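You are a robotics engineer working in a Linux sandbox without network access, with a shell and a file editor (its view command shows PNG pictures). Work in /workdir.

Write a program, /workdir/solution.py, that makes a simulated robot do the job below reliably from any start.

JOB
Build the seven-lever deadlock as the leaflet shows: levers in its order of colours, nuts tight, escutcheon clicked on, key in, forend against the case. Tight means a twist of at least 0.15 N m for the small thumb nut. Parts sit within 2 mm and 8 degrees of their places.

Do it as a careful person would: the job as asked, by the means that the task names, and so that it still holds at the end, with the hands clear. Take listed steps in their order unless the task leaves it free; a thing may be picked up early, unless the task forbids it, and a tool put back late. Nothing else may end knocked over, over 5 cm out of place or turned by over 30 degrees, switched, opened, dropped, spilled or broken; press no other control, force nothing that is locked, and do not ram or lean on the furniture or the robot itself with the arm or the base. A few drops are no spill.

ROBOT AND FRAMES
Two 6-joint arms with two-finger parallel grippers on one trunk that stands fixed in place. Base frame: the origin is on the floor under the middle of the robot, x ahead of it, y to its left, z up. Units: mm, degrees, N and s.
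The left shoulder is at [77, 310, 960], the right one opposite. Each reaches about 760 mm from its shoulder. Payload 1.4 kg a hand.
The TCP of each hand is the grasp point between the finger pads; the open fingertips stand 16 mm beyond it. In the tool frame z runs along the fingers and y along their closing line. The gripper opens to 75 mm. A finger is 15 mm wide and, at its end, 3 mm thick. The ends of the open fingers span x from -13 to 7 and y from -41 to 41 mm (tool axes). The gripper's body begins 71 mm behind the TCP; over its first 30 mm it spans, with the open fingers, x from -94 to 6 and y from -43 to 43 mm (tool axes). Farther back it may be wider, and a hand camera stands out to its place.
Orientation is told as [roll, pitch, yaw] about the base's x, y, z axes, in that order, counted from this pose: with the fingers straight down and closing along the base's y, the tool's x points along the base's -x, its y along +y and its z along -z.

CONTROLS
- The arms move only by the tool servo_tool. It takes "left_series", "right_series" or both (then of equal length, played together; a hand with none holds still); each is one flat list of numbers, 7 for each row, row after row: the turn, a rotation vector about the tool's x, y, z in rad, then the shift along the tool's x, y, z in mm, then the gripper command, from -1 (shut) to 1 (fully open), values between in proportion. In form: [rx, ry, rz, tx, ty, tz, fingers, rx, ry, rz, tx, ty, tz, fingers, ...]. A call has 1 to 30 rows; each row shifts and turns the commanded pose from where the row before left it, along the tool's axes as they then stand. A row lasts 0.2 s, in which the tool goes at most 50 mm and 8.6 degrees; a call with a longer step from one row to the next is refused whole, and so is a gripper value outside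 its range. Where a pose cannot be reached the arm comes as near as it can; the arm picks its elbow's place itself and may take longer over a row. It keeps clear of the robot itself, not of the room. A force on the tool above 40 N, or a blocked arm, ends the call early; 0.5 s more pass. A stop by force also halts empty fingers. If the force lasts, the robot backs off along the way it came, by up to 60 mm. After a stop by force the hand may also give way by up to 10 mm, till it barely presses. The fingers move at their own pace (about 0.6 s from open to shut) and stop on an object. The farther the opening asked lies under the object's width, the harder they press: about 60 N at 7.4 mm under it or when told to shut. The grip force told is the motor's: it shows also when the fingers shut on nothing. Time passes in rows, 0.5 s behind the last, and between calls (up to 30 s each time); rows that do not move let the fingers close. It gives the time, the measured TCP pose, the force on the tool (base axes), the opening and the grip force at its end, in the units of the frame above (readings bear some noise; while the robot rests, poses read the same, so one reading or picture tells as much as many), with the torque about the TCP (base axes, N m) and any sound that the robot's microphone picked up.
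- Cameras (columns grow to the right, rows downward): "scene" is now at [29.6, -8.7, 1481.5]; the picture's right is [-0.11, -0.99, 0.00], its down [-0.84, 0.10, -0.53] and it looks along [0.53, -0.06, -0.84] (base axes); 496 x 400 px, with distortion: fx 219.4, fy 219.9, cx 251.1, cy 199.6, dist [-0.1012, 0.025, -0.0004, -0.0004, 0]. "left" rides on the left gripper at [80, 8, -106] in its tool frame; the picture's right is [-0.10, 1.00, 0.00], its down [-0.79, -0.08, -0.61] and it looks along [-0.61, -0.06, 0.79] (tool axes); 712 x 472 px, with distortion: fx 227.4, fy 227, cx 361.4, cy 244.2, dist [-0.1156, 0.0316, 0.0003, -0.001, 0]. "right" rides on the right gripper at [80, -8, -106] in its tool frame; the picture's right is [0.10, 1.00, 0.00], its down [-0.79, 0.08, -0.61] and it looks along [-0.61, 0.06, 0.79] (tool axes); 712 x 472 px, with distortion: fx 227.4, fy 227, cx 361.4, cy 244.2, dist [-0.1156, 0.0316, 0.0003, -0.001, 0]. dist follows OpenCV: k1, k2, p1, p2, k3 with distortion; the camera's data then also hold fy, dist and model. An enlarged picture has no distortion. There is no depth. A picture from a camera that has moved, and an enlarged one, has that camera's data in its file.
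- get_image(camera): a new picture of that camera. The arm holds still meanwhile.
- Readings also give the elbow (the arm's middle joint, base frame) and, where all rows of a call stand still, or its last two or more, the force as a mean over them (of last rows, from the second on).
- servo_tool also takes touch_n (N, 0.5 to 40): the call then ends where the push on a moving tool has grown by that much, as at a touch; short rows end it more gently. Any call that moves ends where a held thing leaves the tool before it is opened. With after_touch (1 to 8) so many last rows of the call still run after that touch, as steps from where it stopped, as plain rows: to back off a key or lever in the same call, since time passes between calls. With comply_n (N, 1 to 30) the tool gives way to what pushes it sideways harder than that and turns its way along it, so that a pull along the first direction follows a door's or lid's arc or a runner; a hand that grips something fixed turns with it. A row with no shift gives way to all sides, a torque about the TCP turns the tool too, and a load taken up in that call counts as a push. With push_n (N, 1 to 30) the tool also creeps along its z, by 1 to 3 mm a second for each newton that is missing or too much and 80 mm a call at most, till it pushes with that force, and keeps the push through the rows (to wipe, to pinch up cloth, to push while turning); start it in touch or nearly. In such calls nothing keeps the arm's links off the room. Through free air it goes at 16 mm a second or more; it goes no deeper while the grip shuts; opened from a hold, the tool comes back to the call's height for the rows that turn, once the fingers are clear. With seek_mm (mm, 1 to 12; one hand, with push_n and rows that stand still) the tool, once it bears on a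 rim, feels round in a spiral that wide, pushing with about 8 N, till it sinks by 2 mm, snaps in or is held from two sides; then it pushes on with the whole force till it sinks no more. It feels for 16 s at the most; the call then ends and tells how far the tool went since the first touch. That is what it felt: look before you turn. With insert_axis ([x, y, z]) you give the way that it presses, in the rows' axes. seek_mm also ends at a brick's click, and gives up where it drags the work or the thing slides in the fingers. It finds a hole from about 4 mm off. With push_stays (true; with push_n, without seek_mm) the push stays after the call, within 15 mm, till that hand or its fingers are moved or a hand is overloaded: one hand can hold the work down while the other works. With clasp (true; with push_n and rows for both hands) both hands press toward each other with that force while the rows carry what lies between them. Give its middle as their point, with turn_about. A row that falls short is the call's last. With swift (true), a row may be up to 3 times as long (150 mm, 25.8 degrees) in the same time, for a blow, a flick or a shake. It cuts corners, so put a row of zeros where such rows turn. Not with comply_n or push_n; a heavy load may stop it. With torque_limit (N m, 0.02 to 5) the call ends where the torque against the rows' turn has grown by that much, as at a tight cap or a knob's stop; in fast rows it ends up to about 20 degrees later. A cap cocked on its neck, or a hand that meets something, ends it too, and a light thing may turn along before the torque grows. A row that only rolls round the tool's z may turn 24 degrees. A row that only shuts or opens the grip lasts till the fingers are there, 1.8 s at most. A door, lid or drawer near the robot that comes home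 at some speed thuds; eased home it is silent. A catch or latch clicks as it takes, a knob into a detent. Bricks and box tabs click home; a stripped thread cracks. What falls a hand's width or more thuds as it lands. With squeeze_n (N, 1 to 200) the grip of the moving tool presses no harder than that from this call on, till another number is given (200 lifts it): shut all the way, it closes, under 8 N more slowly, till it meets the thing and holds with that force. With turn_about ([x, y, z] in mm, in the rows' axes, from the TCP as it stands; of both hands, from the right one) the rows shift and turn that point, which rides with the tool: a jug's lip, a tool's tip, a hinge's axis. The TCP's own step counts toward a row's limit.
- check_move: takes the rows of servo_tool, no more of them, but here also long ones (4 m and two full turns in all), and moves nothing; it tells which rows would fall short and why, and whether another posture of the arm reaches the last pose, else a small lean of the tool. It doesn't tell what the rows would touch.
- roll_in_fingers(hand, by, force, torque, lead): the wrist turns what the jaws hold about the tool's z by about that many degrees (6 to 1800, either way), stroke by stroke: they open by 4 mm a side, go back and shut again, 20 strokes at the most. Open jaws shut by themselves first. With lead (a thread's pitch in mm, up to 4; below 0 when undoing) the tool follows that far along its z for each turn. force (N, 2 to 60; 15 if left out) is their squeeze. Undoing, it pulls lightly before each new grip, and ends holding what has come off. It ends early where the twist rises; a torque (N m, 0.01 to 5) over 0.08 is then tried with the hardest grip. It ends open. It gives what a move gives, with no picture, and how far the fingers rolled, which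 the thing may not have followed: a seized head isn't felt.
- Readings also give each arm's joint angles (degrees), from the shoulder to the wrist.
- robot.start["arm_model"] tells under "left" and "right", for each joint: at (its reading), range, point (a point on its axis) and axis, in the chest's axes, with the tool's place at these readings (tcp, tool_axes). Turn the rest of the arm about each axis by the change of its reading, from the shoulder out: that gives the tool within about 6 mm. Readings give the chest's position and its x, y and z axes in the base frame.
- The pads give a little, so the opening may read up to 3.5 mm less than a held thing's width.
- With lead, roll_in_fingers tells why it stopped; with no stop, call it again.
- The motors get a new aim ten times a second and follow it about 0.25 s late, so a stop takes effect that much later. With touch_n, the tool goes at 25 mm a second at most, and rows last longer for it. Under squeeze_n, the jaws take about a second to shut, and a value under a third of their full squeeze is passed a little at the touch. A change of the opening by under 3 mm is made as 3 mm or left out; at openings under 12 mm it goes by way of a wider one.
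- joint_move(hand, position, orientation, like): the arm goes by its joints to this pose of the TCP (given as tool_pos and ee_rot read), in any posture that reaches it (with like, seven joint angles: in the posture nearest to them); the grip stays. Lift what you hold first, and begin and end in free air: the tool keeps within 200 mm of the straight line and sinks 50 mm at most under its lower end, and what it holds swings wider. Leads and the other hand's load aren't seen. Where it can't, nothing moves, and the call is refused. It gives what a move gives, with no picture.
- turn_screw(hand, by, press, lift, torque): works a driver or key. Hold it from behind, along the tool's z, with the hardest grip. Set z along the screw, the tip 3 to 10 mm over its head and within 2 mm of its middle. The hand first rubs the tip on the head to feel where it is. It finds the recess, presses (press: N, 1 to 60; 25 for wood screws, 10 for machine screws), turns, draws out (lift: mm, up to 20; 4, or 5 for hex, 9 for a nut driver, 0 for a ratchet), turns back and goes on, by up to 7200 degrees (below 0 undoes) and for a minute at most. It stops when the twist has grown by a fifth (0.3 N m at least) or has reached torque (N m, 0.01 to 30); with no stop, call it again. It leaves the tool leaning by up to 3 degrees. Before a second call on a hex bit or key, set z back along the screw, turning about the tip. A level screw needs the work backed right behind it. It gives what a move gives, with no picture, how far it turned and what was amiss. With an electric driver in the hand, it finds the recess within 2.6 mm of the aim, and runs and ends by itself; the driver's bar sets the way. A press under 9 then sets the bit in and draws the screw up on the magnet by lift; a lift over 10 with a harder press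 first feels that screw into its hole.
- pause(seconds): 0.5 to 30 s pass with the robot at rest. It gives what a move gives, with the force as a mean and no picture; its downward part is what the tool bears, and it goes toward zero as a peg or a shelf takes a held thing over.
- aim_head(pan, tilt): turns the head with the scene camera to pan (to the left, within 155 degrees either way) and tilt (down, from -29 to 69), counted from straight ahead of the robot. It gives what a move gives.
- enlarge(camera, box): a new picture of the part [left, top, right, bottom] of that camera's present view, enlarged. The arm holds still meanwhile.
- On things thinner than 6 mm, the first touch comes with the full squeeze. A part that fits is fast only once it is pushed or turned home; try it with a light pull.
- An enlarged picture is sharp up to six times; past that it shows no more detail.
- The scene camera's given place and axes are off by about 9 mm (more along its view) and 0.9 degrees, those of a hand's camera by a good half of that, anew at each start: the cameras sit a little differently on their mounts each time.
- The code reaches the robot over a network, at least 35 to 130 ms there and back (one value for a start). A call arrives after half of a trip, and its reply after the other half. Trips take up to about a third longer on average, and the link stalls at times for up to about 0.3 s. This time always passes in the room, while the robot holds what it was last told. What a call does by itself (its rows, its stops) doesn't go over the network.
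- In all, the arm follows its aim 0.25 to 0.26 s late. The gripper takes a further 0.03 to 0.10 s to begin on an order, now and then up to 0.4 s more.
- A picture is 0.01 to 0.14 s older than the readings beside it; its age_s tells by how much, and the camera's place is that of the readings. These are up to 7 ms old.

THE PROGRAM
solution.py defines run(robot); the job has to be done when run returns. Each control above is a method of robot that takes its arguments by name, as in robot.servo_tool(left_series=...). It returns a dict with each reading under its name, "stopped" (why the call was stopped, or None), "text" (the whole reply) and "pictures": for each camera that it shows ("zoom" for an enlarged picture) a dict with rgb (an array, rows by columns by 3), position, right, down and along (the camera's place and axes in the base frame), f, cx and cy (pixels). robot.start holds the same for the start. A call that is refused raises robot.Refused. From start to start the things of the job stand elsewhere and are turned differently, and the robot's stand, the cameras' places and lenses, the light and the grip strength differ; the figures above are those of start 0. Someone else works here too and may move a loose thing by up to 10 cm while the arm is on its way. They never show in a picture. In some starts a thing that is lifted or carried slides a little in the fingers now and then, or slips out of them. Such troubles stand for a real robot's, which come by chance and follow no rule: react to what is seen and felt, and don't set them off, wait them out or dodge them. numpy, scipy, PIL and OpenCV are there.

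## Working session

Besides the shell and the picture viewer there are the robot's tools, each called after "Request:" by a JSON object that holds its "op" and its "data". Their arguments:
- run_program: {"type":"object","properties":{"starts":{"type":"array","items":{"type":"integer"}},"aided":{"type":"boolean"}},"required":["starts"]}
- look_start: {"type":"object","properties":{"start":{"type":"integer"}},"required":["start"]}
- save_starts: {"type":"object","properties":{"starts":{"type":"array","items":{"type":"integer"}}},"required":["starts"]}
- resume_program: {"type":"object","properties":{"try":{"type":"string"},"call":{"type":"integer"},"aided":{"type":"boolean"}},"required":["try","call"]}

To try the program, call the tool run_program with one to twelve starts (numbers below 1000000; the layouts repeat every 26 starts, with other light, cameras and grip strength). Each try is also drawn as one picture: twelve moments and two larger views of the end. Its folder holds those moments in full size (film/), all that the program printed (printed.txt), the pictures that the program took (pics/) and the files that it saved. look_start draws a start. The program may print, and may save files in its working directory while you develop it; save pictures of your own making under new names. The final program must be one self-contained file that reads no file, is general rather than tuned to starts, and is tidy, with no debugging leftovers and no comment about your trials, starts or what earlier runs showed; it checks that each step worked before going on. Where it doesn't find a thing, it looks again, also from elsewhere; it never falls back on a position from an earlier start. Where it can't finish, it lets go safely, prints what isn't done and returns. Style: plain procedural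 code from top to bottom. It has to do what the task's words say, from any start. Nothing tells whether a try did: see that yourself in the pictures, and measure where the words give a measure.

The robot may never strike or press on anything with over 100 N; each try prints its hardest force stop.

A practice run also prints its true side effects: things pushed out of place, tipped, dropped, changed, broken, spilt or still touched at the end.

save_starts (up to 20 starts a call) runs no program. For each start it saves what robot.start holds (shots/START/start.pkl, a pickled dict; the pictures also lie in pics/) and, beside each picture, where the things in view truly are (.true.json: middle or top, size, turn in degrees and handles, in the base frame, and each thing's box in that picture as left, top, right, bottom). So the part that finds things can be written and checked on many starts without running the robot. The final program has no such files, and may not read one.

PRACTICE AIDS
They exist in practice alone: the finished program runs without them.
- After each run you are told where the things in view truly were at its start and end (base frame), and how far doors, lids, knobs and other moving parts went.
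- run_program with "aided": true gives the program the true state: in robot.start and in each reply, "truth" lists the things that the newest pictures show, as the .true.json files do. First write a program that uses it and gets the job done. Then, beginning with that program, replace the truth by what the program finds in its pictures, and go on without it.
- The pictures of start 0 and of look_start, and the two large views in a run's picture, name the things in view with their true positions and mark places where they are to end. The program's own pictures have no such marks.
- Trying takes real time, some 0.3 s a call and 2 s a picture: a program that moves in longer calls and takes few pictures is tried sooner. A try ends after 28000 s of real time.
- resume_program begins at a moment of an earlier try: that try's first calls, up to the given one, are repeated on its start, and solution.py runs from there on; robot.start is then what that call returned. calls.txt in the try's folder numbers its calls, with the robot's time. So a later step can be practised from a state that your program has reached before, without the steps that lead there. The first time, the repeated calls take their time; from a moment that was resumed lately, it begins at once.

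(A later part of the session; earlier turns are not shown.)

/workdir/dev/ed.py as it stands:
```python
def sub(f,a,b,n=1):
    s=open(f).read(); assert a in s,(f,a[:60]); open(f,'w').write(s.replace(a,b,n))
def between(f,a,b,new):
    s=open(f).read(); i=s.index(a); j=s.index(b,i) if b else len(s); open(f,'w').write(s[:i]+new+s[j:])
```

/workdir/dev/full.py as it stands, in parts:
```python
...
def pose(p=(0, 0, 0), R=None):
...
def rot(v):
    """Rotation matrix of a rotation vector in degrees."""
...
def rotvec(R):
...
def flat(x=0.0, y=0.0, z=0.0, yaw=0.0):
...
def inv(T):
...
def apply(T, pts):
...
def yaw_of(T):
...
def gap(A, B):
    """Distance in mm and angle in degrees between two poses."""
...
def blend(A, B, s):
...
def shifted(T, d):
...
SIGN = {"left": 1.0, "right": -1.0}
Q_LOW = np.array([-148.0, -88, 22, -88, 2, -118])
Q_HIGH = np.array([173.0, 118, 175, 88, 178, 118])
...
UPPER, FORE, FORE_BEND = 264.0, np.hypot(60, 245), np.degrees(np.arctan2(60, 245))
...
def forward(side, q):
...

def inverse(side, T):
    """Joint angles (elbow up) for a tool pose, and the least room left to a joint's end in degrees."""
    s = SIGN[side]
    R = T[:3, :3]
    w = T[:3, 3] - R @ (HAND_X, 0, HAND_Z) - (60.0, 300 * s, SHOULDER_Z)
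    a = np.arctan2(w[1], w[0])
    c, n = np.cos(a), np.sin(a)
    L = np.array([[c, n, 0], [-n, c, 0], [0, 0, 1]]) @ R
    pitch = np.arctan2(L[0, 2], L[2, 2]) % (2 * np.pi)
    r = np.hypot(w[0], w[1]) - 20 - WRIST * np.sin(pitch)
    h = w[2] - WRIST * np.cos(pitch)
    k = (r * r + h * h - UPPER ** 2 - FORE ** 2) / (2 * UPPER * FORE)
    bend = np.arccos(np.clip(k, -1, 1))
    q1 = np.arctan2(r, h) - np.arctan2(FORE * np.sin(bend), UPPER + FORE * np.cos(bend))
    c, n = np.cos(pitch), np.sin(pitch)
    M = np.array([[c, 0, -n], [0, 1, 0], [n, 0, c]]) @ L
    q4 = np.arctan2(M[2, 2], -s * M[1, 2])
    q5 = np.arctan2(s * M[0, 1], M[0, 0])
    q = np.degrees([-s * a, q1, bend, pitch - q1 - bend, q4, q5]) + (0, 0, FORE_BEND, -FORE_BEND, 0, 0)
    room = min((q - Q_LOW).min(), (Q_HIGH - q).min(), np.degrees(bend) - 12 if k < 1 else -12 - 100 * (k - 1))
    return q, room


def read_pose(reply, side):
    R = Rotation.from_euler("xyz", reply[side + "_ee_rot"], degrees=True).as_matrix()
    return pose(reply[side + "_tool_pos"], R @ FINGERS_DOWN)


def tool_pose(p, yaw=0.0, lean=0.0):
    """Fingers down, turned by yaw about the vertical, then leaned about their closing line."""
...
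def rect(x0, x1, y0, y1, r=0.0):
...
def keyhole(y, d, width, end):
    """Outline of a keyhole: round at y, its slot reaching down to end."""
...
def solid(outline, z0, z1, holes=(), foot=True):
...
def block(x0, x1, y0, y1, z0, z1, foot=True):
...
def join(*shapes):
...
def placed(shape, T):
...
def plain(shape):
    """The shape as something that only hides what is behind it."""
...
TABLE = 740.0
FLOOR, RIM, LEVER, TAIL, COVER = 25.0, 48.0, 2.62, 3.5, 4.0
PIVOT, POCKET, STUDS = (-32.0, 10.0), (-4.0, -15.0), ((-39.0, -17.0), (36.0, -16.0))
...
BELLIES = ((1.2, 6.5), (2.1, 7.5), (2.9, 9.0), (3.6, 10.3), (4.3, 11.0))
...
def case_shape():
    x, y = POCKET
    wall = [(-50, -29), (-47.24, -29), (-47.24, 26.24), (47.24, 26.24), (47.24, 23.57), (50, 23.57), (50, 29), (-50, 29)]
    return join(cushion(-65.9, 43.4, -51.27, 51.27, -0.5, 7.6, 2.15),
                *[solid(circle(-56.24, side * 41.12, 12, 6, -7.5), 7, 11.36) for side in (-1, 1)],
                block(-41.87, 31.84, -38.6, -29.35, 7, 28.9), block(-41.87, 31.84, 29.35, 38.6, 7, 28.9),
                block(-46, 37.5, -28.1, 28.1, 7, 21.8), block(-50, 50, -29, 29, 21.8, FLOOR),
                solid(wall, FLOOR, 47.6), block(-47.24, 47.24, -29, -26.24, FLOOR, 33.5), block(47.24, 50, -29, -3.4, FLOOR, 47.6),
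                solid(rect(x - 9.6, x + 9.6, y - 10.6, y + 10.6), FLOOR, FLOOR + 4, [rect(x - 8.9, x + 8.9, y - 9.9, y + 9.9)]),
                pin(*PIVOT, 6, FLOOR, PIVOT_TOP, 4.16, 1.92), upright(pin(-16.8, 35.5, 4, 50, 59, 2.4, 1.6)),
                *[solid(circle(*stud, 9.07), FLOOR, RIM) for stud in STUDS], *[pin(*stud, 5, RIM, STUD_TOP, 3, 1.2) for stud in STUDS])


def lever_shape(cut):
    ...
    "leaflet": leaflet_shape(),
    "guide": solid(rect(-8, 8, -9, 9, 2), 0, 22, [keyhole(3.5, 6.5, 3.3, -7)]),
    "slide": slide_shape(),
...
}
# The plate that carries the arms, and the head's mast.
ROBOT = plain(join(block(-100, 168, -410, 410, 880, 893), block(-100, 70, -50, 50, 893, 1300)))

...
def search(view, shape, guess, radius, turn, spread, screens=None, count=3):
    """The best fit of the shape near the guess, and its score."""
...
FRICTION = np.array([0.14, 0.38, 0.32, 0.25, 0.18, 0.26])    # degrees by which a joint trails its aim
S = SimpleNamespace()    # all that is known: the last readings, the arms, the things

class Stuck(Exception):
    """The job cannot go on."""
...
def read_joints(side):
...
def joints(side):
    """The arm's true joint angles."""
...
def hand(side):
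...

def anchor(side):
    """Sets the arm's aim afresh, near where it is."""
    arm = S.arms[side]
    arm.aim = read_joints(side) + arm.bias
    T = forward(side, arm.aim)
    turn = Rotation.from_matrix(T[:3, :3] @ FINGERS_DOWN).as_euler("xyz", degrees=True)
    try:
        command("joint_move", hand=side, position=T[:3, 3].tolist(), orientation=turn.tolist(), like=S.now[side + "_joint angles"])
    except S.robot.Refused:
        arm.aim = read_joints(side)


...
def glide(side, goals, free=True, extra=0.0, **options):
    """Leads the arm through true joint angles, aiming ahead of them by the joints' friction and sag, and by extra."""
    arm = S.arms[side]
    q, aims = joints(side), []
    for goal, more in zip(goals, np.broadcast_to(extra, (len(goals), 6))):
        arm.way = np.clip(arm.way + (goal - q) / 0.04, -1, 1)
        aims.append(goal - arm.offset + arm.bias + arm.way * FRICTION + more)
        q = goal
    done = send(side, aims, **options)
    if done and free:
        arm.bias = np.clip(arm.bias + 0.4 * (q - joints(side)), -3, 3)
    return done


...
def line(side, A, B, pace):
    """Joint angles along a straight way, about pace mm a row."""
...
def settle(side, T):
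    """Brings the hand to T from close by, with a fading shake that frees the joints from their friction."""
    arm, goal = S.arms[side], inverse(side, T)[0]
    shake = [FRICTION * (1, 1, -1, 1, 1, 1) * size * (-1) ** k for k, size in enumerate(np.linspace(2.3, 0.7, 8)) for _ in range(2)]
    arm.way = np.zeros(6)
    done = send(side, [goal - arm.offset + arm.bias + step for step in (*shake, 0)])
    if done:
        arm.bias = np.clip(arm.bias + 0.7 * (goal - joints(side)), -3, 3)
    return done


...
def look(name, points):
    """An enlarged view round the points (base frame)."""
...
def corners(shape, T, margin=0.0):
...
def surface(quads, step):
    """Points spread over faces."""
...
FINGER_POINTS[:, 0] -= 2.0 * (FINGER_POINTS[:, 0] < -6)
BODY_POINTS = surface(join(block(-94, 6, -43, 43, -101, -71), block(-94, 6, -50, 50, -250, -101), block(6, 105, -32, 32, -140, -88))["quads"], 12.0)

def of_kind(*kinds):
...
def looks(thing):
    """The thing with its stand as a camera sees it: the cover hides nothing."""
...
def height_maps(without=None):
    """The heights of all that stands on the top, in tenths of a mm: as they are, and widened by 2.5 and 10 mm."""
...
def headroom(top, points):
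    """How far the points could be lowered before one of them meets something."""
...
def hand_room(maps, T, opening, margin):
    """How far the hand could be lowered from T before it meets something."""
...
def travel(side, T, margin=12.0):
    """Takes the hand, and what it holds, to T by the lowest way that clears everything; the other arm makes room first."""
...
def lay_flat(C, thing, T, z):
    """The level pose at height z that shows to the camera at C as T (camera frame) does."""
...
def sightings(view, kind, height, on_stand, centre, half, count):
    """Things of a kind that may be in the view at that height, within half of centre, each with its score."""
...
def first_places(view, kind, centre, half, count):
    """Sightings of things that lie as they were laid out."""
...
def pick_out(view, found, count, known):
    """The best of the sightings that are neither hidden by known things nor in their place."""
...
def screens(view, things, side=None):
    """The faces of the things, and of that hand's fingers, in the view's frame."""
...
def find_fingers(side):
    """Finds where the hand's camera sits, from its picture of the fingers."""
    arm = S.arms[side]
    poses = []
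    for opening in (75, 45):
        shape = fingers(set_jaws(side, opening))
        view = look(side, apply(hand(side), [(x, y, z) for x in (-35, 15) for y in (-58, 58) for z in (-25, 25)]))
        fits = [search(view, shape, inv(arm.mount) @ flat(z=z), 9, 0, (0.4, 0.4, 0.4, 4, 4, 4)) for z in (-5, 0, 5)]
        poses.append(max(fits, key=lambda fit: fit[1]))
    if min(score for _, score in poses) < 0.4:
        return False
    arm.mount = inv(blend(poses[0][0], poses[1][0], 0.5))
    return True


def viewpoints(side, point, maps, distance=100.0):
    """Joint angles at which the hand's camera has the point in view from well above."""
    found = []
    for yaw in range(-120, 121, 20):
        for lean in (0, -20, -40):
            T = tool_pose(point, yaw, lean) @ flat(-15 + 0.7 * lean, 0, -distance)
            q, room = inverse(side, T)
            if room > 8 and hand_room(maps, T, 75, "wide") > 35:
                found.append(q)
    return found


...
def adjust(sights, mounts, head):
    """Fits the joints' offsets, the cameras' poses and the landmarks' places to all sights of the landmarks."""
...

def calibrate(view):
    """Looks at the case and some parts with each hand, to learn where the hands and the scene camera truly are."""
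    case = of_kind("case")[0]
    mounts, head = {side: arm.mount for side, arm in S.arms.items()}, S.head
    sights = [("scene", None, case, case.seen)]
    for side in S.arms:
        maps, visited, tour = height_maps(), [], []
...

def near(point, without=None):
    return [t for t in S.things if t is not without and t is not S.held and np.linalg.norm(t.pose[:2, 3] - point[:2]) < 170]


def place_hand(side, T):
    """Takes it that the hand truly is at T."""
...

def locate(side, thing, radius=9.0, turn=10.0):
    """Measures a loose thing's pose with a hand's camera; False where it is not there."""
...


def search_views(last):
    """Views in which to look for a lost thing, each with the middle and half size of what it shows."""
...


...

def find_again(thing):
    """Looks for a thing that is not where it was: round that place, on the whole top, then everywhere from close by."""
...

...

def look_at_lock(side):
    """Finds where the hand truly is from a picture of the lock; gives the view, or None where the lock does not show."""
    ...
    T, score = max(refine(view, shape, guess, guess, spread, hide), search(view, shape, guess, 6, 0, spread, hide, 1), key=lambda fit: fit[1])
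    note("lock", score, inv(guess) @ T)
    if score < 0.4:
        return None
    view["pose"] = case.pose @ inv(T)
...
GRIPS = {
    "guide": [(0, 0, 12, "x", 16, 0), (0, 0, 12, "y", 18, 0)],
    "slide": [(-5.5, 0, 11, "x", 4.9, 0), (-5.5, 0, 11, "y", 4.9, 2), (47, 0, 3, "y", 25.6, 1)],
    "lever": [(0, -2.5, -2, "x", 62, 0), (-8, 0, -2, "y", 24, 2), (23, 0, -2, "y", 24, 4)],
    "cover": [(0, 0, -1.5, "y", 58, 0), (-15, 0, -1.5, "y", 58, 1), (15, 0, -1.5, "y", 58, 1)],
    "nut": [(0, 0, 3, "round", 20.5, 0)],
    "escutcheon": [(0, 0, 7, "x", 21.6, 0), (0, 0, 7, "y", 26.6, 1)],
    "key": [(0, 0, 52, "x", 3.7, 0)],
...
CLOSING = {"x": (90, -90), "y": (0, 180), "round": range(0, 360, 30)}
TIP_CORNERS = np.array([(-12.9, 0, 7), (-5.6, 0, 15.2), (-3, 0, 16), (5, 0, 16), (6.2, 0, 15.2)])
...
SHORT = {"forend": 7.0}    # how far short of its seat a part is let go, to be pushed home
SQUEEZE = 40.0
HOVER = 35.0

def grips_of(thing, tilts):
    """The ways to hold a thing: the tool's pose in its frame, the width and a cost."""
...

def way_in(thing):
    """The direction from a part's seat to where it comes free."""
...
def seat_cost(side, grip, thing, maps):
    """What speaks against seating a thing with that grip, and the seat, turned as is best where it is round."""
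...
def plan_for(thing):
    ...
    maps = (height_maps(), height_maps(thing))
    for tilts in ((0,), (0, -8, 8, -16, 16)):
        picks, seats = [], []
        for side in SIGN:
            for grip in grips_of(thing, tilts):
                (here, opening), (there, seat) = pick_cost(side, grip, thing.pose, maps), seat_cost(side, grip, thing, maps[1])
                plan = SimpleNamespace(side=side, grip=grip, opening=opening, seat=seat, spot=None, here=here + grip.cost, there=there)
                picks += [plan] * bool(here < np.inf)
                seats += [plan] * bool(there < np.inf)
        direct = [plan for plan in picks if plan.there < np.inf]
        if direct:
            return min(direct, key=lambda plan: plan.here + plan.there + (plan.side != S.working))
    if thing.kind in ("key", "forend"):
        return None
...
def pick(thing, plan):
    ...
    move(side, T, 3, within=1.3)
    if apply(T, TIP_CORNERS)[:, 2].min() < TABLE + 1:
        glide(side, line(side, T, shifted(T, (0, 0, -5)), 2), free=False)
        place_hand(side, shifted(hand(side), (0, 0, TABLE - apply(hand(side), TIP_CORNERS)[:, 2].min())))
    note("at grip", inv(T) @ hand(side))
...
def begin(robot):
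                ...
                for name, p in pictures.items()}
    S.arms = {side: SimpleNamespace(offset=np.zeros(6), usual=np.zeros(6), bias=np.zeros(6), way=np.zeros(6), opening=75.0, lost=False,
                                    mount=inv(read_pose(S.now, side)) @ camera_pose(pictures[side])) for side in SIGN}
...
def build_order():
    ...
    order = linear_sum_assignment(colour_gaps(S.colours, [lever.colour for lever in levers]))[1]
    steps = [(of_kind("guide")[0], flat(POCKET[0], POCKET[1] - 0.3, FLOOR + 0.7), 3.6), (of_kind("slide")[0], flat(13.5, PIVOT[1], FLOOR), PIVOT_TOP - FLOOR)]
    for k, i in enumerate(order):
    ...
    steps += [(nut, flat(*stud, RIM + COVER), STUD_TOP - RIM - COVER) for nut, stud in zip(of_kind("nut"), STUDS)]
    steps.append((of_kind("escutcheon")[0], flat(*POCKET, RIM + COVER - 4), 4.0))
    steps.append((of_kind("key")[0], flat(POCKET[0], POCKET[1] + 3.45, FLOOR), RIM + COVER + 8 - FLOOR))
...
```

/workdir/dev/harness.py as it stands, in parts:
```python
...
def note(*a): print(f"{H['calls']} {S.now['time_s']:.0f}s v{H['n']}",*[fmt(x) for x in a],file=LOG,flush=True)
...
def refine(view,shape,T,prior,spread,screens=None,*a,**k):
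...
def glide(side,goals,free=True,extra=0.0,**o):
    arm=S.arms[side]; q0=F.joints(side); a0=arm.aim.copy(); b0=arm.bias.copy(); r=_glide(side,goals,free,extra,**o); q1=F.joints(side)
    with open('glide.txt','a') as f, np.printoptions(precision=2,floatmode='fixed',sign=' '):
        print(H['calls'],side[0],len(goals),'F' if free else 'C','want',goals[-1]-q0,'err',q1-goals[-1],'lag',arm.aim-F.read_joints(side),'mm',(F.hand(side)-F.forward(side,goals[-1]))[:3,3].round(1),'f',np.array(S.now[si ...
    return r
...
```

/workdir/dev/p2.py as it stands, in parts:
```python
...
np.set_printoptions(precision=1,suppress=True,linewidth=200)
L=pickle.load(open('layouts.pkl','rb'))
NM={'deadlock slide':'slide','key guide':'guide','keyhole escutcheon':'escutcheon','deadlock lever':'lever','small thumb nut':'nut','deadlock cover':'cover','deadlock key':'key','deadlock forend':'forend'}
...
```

```bash
cd /workdir/dev; cp -r . /tmp/dev_bak1 2>/dev/null; cat > /tmp/e.py <<'EOF'
from ed import *
import re
# ---- kin
sub('kin.py','Q_LOW = np.array([-148.0, -88, 22,','Q_LOW = np.array([-148.0, -88, 25,')
sub('kin.py','"""Joint angles (elbow up) for a tool pose, and the least room left to a joint\'s end in degrees."""','"""Joint angles (elbow up) for a tool pose; the arm is straight where the pose is too far."""')
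between('kin.py','    q = np.degrees([-s * a','def read_pose','''    return np.degrees([-s * a, q1, bend, pitch - q1 - bend, q4, q5]) + (0, 0, FORE_BEND, -FORE_BEND, 0, 0)


def joint_room(q):
    """The least room left to a joint's end, in degrees."""
    return min((q - Q_LOW).min(), (Q_HIGH - q).min())


''')
def drop0(s):
    out='';i=0
    while (j:=s.find('inverse(',i))>=0:
        k=j+8;d=1
        while d: d+={'(':1,')':-1}.get(s[k],0);k+=1
        out+=s[i:k]; i=k+3 if s[k:k+3]=='[0]' else k
    return out+s[i:]
for f in ('act','plan','look','grasp','fit','job'):
    s=open(f+'.py').read(); open(f+'.py','w').write(drop0(s))
# ---- parts
sub('parts.py','solid(rect(x - 9.6, x + 9.6, y - 10.6, y + 10.6), FLOOR, FLOOR + 4, [rect(x - 8.9, x + 8.9, y - 9.9, y + 9.9)])','solid(rect(x - 10, x + 10, y - 11.1, y + 11.1), FLOOR, FLOOR + 3, [rect(x - 8.55, x + 8.55, y - 9.5, y + 9.5)])')
sub('parts.py','"guide": solid(rect(-8, 8, -9, 9, 2), 0, 22, [keyhole(3.5, 6.5, 3.3, -7)]),','"guide": solid(rect(-8.11, 8.11, -9.12, 9.12, 2), 0, 22.5, [keyhole(3.52, 6.56, 3.3, -7)]),')
sub('parts.py','''# The plate that carries the arms, and the head's mast.
ROBOT = plain(join(block(-100, 168, -410, 410, 880, 893),''','''# The trunk that carries the arms, and the head's mast.
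TRUNK_X, TRUNK_Z = 166.0, 893.0
ROBOT = plain(join(block(-100, TRUNK_X, -410, 410, 800, TRUNK_Z),''')
# ---- act
sub('act.py','S = SimpleNamespace()','MOST_SAG = np.array([20.0, 20, 20, 4, 4, 4])    # mm and degrees by which the hand may be aimed beyond its goal\nS = SimpleNamespace()')
sub('act.py','def anchor(side):','''def aim_for(side, q):
    """The aim at which the arm comes to rest with the true joint angles q."""
    arm = S.arms[side]
    T = forward(side, q - arm.offset)
    return inverse(side, pose(T[:3, 3] + arm.sag[:3], rot(arm.sag[3:]) @ T[:3, :3]))


def learn_sag(side, q, gain):
    """Corrects later aims by how far the arm has come to rest from the joint angles q."""
    arm, A, B = S.arms[side], hand(side), forward(side, q)
    arm.sag = np.clip(arm.sag + gain * np.r_[B[:3, 3] - A[:3, 3], rotvec(B[:3, :3] @ A[:3, :3].T)], -MOST_SAG, MOST_SAG)


def anchor(side):''')
sub('act.py','arm.aim = read_joints(side) + arm.bias','arm.aim = aim_for(side, joints(side))')
sub('act.py','aims.append(goal - arm.offset + arm.bias + arm.way * FRICTION + more)','aims.append(aim_for(side, goal) + arm.way * FRICTION + more)')
sub('act.py','arm.bias = np.clip(arm.bias + 0.4 * (q - joints(side)), -3, 3)','learn_sag(side, q, 0.45)')
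sub('act.py','[goal - arm.offset + arm.bias + step for step in (*shake, 0)]','[aim_for(side, goal) + step for step in (*shake, 0)]')
sub('act.py','arm.bias = np.clip(arm.bias + 0.7 * (goal - joints(side)), -3, 3)','learn_sag(side, goal, 0.7)')
sub('job.py','bias=np.zeros(6)','sag=np.zeros(6)')
sub('harness.py','b0=arm.bias.copy(); ','')
sub('harness.py',"'want',goals[-1]-q0,","'q',q1.round(),'sag',arm.sag.round(1),")
# ---- plan
sub('plan.py','''BODY_POINTS = surface(join(block(-94, 6, -43, 43, -101, -71), block(-94, 6, -50, 50, -250, -101), block(6, 105, -32, 32, -140, -88))["quads"], 12.0)''',
'''HAND_CAMERA = placed(block(-21, 21, -32, 32, -23, 0), pose((80, 0, -106), rot((0, -37.5, 0))))
BODY = join(block(-94, 6, -43, 43, -101, -71), block(-94, 6, -50, 50, -250, -101), block(6, 75, -32, 32, -135, -100), HAND_CAMERA)
BODY_POINTS = surface(BODY["quads"], 12.0)''')
# ---- look
sub('look.py','arm.mount = inv(blend(poses[0][0], poses[1][0], 0.5))','arm.mount = flat(z=-FINGER_REACH) @ inv(blend(poses[0][0], poses[1][0], 0.5))')
sub('look.py','KIT = {','FINGER_REACH = 1.3    # mm by which the fingers reach beyond their fitted outline\nKIT = {')
sub('look.py','''            q, room = inverse(side, T)
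            if room > 8 and''','''            q = inverse(side, T)
            if joint_room(q) > 8 and''')
between('look.py','def calibrate(view):','def near(','''def calibration_tour(side):
    """Things to look at with a hand, each with the joint angles for it: the case from three sides, and parts far apart."""
    case, maps, tour = of_kind("case")[0], height_maps(), []
    options = viewpoints(side, apply(case.pose, (0, 0, 40)), maps)
    for _ in range(min(3, len(options))):
        tour.append((case, max(options, key=lambda q: min([np.linalg.norm(q - seen) for _, seen in tour], default=-abs(q[5])))))
    parts = [(t, viewpoints(side, t.pose[:3, 3], maps)) for t in of_kind("lever", "key", "slide") if t.pose[1, 3] * SIGN[side] > -100]
    parts = [(t, min(options, key=lambda q: abs(q[5]))) for t, options in parts if options]
    for _ in range(min(2, len(parts))):
        tour.append(max(parts, key=lambda part: min([gap(part[0].pose, t.pose)[0] for t, _ in tour], default=0)))
    return tour


def match(shot):
    """The pose (camera frame) in which a shot's thing shows, or None."""
    side, thing = shot.side, shot.thing
    C = inv(forward(side, shot.q + S.arms[side].offset) @ S.arms[side].mount)
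    tilts = [(0, 0, 0)] + [(a, b, 0) for a in (-4, 4) for b in (-4, 4)] * (thing.kind == "case")
    for tilt in tilts:
        for z in (0, -14, 14, -28, 28)[:5 if thing.kind == "case" else 3]:
            guess = C @ thing.pose @ pose((0, 0, z), rot(tilt))
            seen, score = search(shot.view, looks(thing), guess, 26 if thing.kind == "lever" else 50, 8, (3, 3, 3, 8, 8, 10), shot.hide, 2)
            if score > 0.52:
                return seen
    return None


def calibrate():
    """Looks at the case and some parts with each hand, to learn where the hands and the scene camera truly are."""
    case = of_kind("case")[0]
    mounts, head = {side: arm.mount for side, arm in S.arms.items()}, S.head
    sights, unmatched = [("scene", None, case, case.seen)], []

    def add_sight(shot):
        seen = match(shot)
        note("sight", shot.side, shot.thing, seen is not None)
        if seen is not None:
            sights.extend([("scene", None, shot.thing, shot.thing.seen)] * (shot.thing is not case) + [(shot.side, shot.q, shot.thing, seen)])
            adjust(sights, mounts, head)
            for thing in S.things:
                if not any(thing is sight[2] for sight in sights):
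                    thing.pose = lay_flat(S.head, thing, thing.seen, thing.pose[2, 3])
        return seen is not None

    for side in S.arms:
        for thing, q in calibration_tour(side):
            travel(side, forward(side, q), 35)
            view = look(side, corners(looks(thing), thing.pose, (45, 45, 0)))
            shot = SimpleNamespace(side=side, q=read_joints(side), thing=thing, view=view, hide=screens(view, [], side))
            if not add_sight(shot):
                unmatched.append(shot)
    for shot in unmatched:
        add_sight(shot)
    for side in S.arms:
        if sum(name == side for name, *_ in sights) < 2:
            raise Stuck(f"the {side} hand's camera does not find the case")


''')
sub('job.py','calibrate(view)','calibrate()')
between('look.py','def locate(','def search_views','''def locate(side, thing):
    """Measures a loose thing's pose with a hand's camera; False where it is not there."""
    halves = (0, 180) if not thing.sure and thing.kind in ("guide", "escutcheon", "forend", "cover", "key") else (0,)
    for radius, turn, heights in ((9, 10, (0,)), (24, 20, (-7, 0, 7))):
        view = look(side, corners(looks(thing), thing.pose, (radius + 3, radius + 3, 0)))
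        C, hide, spread = inv(view["pose"]), screens(view, near(thing.pose[:3, 3], thing), side), (0.5, 0.5, 4, 6, 6, 3)
        fits = [max((search(view, looks(thing), C @ thing.pose @ flat(z=z, yaw=yaw), radius, turn * (thing.kind != "nut"), spread, hide)
                     for z in heights), key=lambda fit: fit[1]) for yaw in halves]
        T, score = fits[int(fits[-1][1] > fits[0][1] + 0.1 * (thing.stand is not None))]
        note("locate", thing, [f[1] for f in fits], inv(thing.pose) @ view["pose"] @ T)
        if score > (0.38 if thing.kind == "cover" else 0.45):
            break
    else:
        return False
    if thing.kind == "lever" and not thing.sure:
        shapes = [lever_shape(cut) for cut in range(len(BELLIES))]
        (T, _), thing.shape = max(((refine(view, s, T, T, spread, hide, (2.5, 1.5, 1)), s) for s in shapes), key=lambda fit: fit[0][1])
    W, z = view["pose"] @ T, thing.pose[2, 3]
    place_hand(side, shifted(hand(side), (0, 0, z - W[2, 3])))
    thing.pose, thing.sure = flat(W[0, 3], W[1, 3], z, yaw_of(W)), True
    return True


''')
between('look.py','def find_again(','def look_at_lock','''def support(top, thing):
    """The height of what lies under a thing."""
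    own = surface(thing.shape["quads"], 6.0) * (0.6, 0.6, 0)
    return thing.pose[2, 3] - headroom(top, apply(thing.pose, own))


def find_again(thing):
    """Looks for a thing that is not where it was: round that place, on the whole top, then everywhere from close by."""
    others, last = [t for t in S.things if t is not thing], thing.pose[:3, 3]
    stood = thing.stand is not None
    if stood:
        S.stands.append(placed(thing.stand, thing.pose))
        thing.stand = None
    top = height_maps(thing)["tight"]
    for view, centre, half in search_views(last):
        if view:
            found = [s for height in {TABLE, support(top, thing)} for s in sightings(view, thing.kind, height, False, centre, half, 12)]
            found = [s for s in found if abs(support(top, s) - s.pose[2, 3]) < 3]
            found += first_places(view, thing.kind, centre, half, 12) if stood and thing.kind != "lever" else []
            for sighting in pick_out(view, found, 1, others):
                note("found again", thing, sighting.score, sighting.pose, inv(thing.pose) @ sighting.pose)
                thing.pose, thing.stand, thing.sure = sighting.pose, sighting.stand, False
                return
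    raise Stuck(f"the {thing.kind} is nowhere to be seen")


def lock_shape():
    """The case with all that is built into it and shows, in the case's frame."""
    frame = inv(of_kind("case")[0].pose)
    return join(*[placed(t.shape, frame @ t.pose) for t in S.things if t.built and t.kind != "cover"])


''')
sub('look.py','''    note("lock", score, inv(guess) @ T)
    if score < 0.4:
        return None''','''    for z in (0, -9, 9):
        if score < 0.42:
            T, score = max((T, score), search(view, shape, guess @ flat(z=z), 22, 3, (1.5, 1.5, 2, 6, 6, 6), hide), key=lambda fit: fit[1])
    note("lock", score, inv(guess) @ T)
    if score < 0.36:
        return None''')
# ---- grasp
sub('grasp.py','(23, 0, -2, "y", 24, 4)]','(23, 0, -2, "y", 24, 4), (-11, 0, 0.4, "y", 24, 3)]')
sub('grasp.py','"escutcheon": [(0, 0, 7, "x", 21.6, 0), (0, 0, 7, "y", 26.6, 1)]','"escutcheon": [(0, 0, 6.5, "x", 21.6, 0), (0, 0, 6.5, "y", 26.6, 1)]')
between('grasp.py','def grips_of','def way_in','''def grip_pose(yaw, lean, x, y, tip):
    """The tool's pose that has the pads on the upright line through x, y and the lowest fingertips at the height tip."""
    G = tool_pose((0, 0, 0), yaw, lean) @ flat(-0.4, 0, -10)
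    return shifted(G, (x, y, tip - apply(G, TIP_CORNERS)[:, 2].min()))


def lean_cost(lean):
    return 0.04 * abs(lean) + 0.01 * max(abs(lean) - 20, 0) ** 2


def grips_of(thing):
    """The ways to hold a thing: the tool's pose in its frame, the width and a cost."""
    return [SimpleNamespace(pose=grip_pose(yaw, lean, x, y, max(tip, TABLE + 0.4 - thing.pose[2, 3])), width=width, cost=cost + lean_cost(lean))
            for x, y, tip, axis, width, cost in GRIPS[thing.kind] for yaw in CLOSING[axis] for lean in LEANS]


def reach_cost(side, poses):
    """What speaks against the arm's posture at these poses: joints near their ends, and a straight elbow."""
    q = np.array([inverse(side, T) for T in poses])
    room = min(joint_room(q), joint_room(q - S.arms[side].usual))
    return np.inf if room < 4 else 0.4 * max(13 - room, 0) + 0.1 * max(54 - q[:, 2].min(), 0)


def clear_of_trunk(side, T, opening):
    """Whether the robot, going by its own readings, lets the hand be at T."""
    own = forward(side, inverse(side, T) - S.arms[side].usual)
    outer = [(x, y * (opening / 2 + 23), -48) for x in (-66, 6.5) for y in (-1, 1)] + [(x, y, -71) for x in (-94, 6) for y in (-43, 43)]
    return apply(own, outer)[:, 0].min() > TRUNK_X + 5


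def pick_cost(side, grip, P, maps):
    """What speaks against taking a thing at P with that grip, and the opening for it."""
    T = P @ grip.pose
    cost = reach_cost(side, (T, shifted(T, (0, 0, HOVER))))
    if cost < np.inf:
        for spare, more in ((18, 0), (12, 1), (9, 3)):
            opening = min(grip.width + spare, 75)
            room = min(hand_room(maps[0], T, opening, "near"), hand_room(maps[1], T, grip.width, "tight"))
            if room > 0.3 and clear_of_trunk(side, T, opening):
                return cost + more, opening
    return np.inf, 0


''')
sub('grasp.py','SQUEEZE = 40.0','LEANS = (0, -10, -17, -24, -31, -38, -45, -52, 12, 24, 30, 35)\nSQUEEZE = 40.0')
between('grasp.py','    for tilts in ((0,)','    if thing.kind in ("key"','''    picks, seats = [], []
    for side in SIGN:
        for grip in grips_of(thing):
            (here, opening), (there, seat) = pick_cost(side, grip, thing.pose, maps), seat_cost(side, grip, thing, maps[1])
            plan = SimpleNamespace(side=side, grip=grip, opening=opening, seat=seat, spot=None, here=here + grip.cost, there=there)
            picks += [plan] * bool(here < np.inf)
            seats += [plan] * bool(there < np.inf)
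    direct = [plan for plan in picks if plan.there < np.inf]
    if direct:
        return min(direct, key=lambda plan: plan.here + plan.there + (plan.side != S.working))
''')
sub('grasp.py','''    if apply(T, TIP_CORNERS)[:, 2].min() < TABLE + 1:
        glide(side, line(side, T, shifted(T, (0, 0, -5)), 2), free=False)
        place_hand(side, shifted(hand(side), (0, 0, TABLE - apply(hand(side), TIP_CORNERS)[:, 2].min())))''','''    if 0 < apply(plan.grip.pose, TIP_CORNERS)[:, 2].min() < 1:
        glide(side, line(side, T, shifted(T, (0, 0, -5)), 2), free=False)
        place_hand(side, shifted(hand(side), (0, 0, thing.pose[2, 3] - apply(hand(side), TIP_CORNERS)[:, 2].min())))''')
sub('job.py','flat(POCKET[0], POCKET[1] - 0.3, FLOOR + 0.7), 3.6)','flat(*POCKET, FLOOR), 3.0)')
sub('job.py','RIM + COVER - 4), 4.0))','RIM + COVER - 4), 3.0))')
for f in ('p1.py','p2.py'): sub(f,"L=pickle.load","S.arms={s:NS(usual=np.zeros(6)) for s in F.SIGN}\nL=pickle.load")
EOF
PYTHONPATH=. python3 /tmp/e.py && python3 build.py && grep -n "inverse(.*)\[" full.py; grep -n "bias" full.py; (python3 p1.py 0 1 2 3 4 5 6 7 8 9 & python3 p1.py 10 11 12 13 14 15 16 17 18 19; wait) | sort -n
```

```text
1753 lines
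1642:    torque = STIFFNESS * np.radians(arm.aim - arm.bias - arm.way * FRICTION - read_joints(side))
0 lev:l10 lev:l4S lev:l4S lev:l4S 7s
1 5s
2 lev:l2S nut:NONE[ 197. -199.] 6s
3 sli:r0S lev:l4S lev:l4S 7s
4 sli:l0S 5s
5 sli:r0S lev:l0S 6s
6 lev:l10 4s
7 5s
8 4s
9 esc:r1S 5s
10 sli:r10S 5s
11 lev:l4S lev:l4S lev:NONE[190.  99.] lev:l4S 7s
12 lev:l0S 5s
13 key:r9 for:r11 4s
14 4s
15 for:r10 4s
16 gui:NONE[ 778. -267.] lev:l2S lev:l1S 7s
17 4s
18 lev:l0S lev:l1S lev:l0S lev:l15 lev:l13 lev:l11 lev:l11 5s
19 for:r10 4s
```

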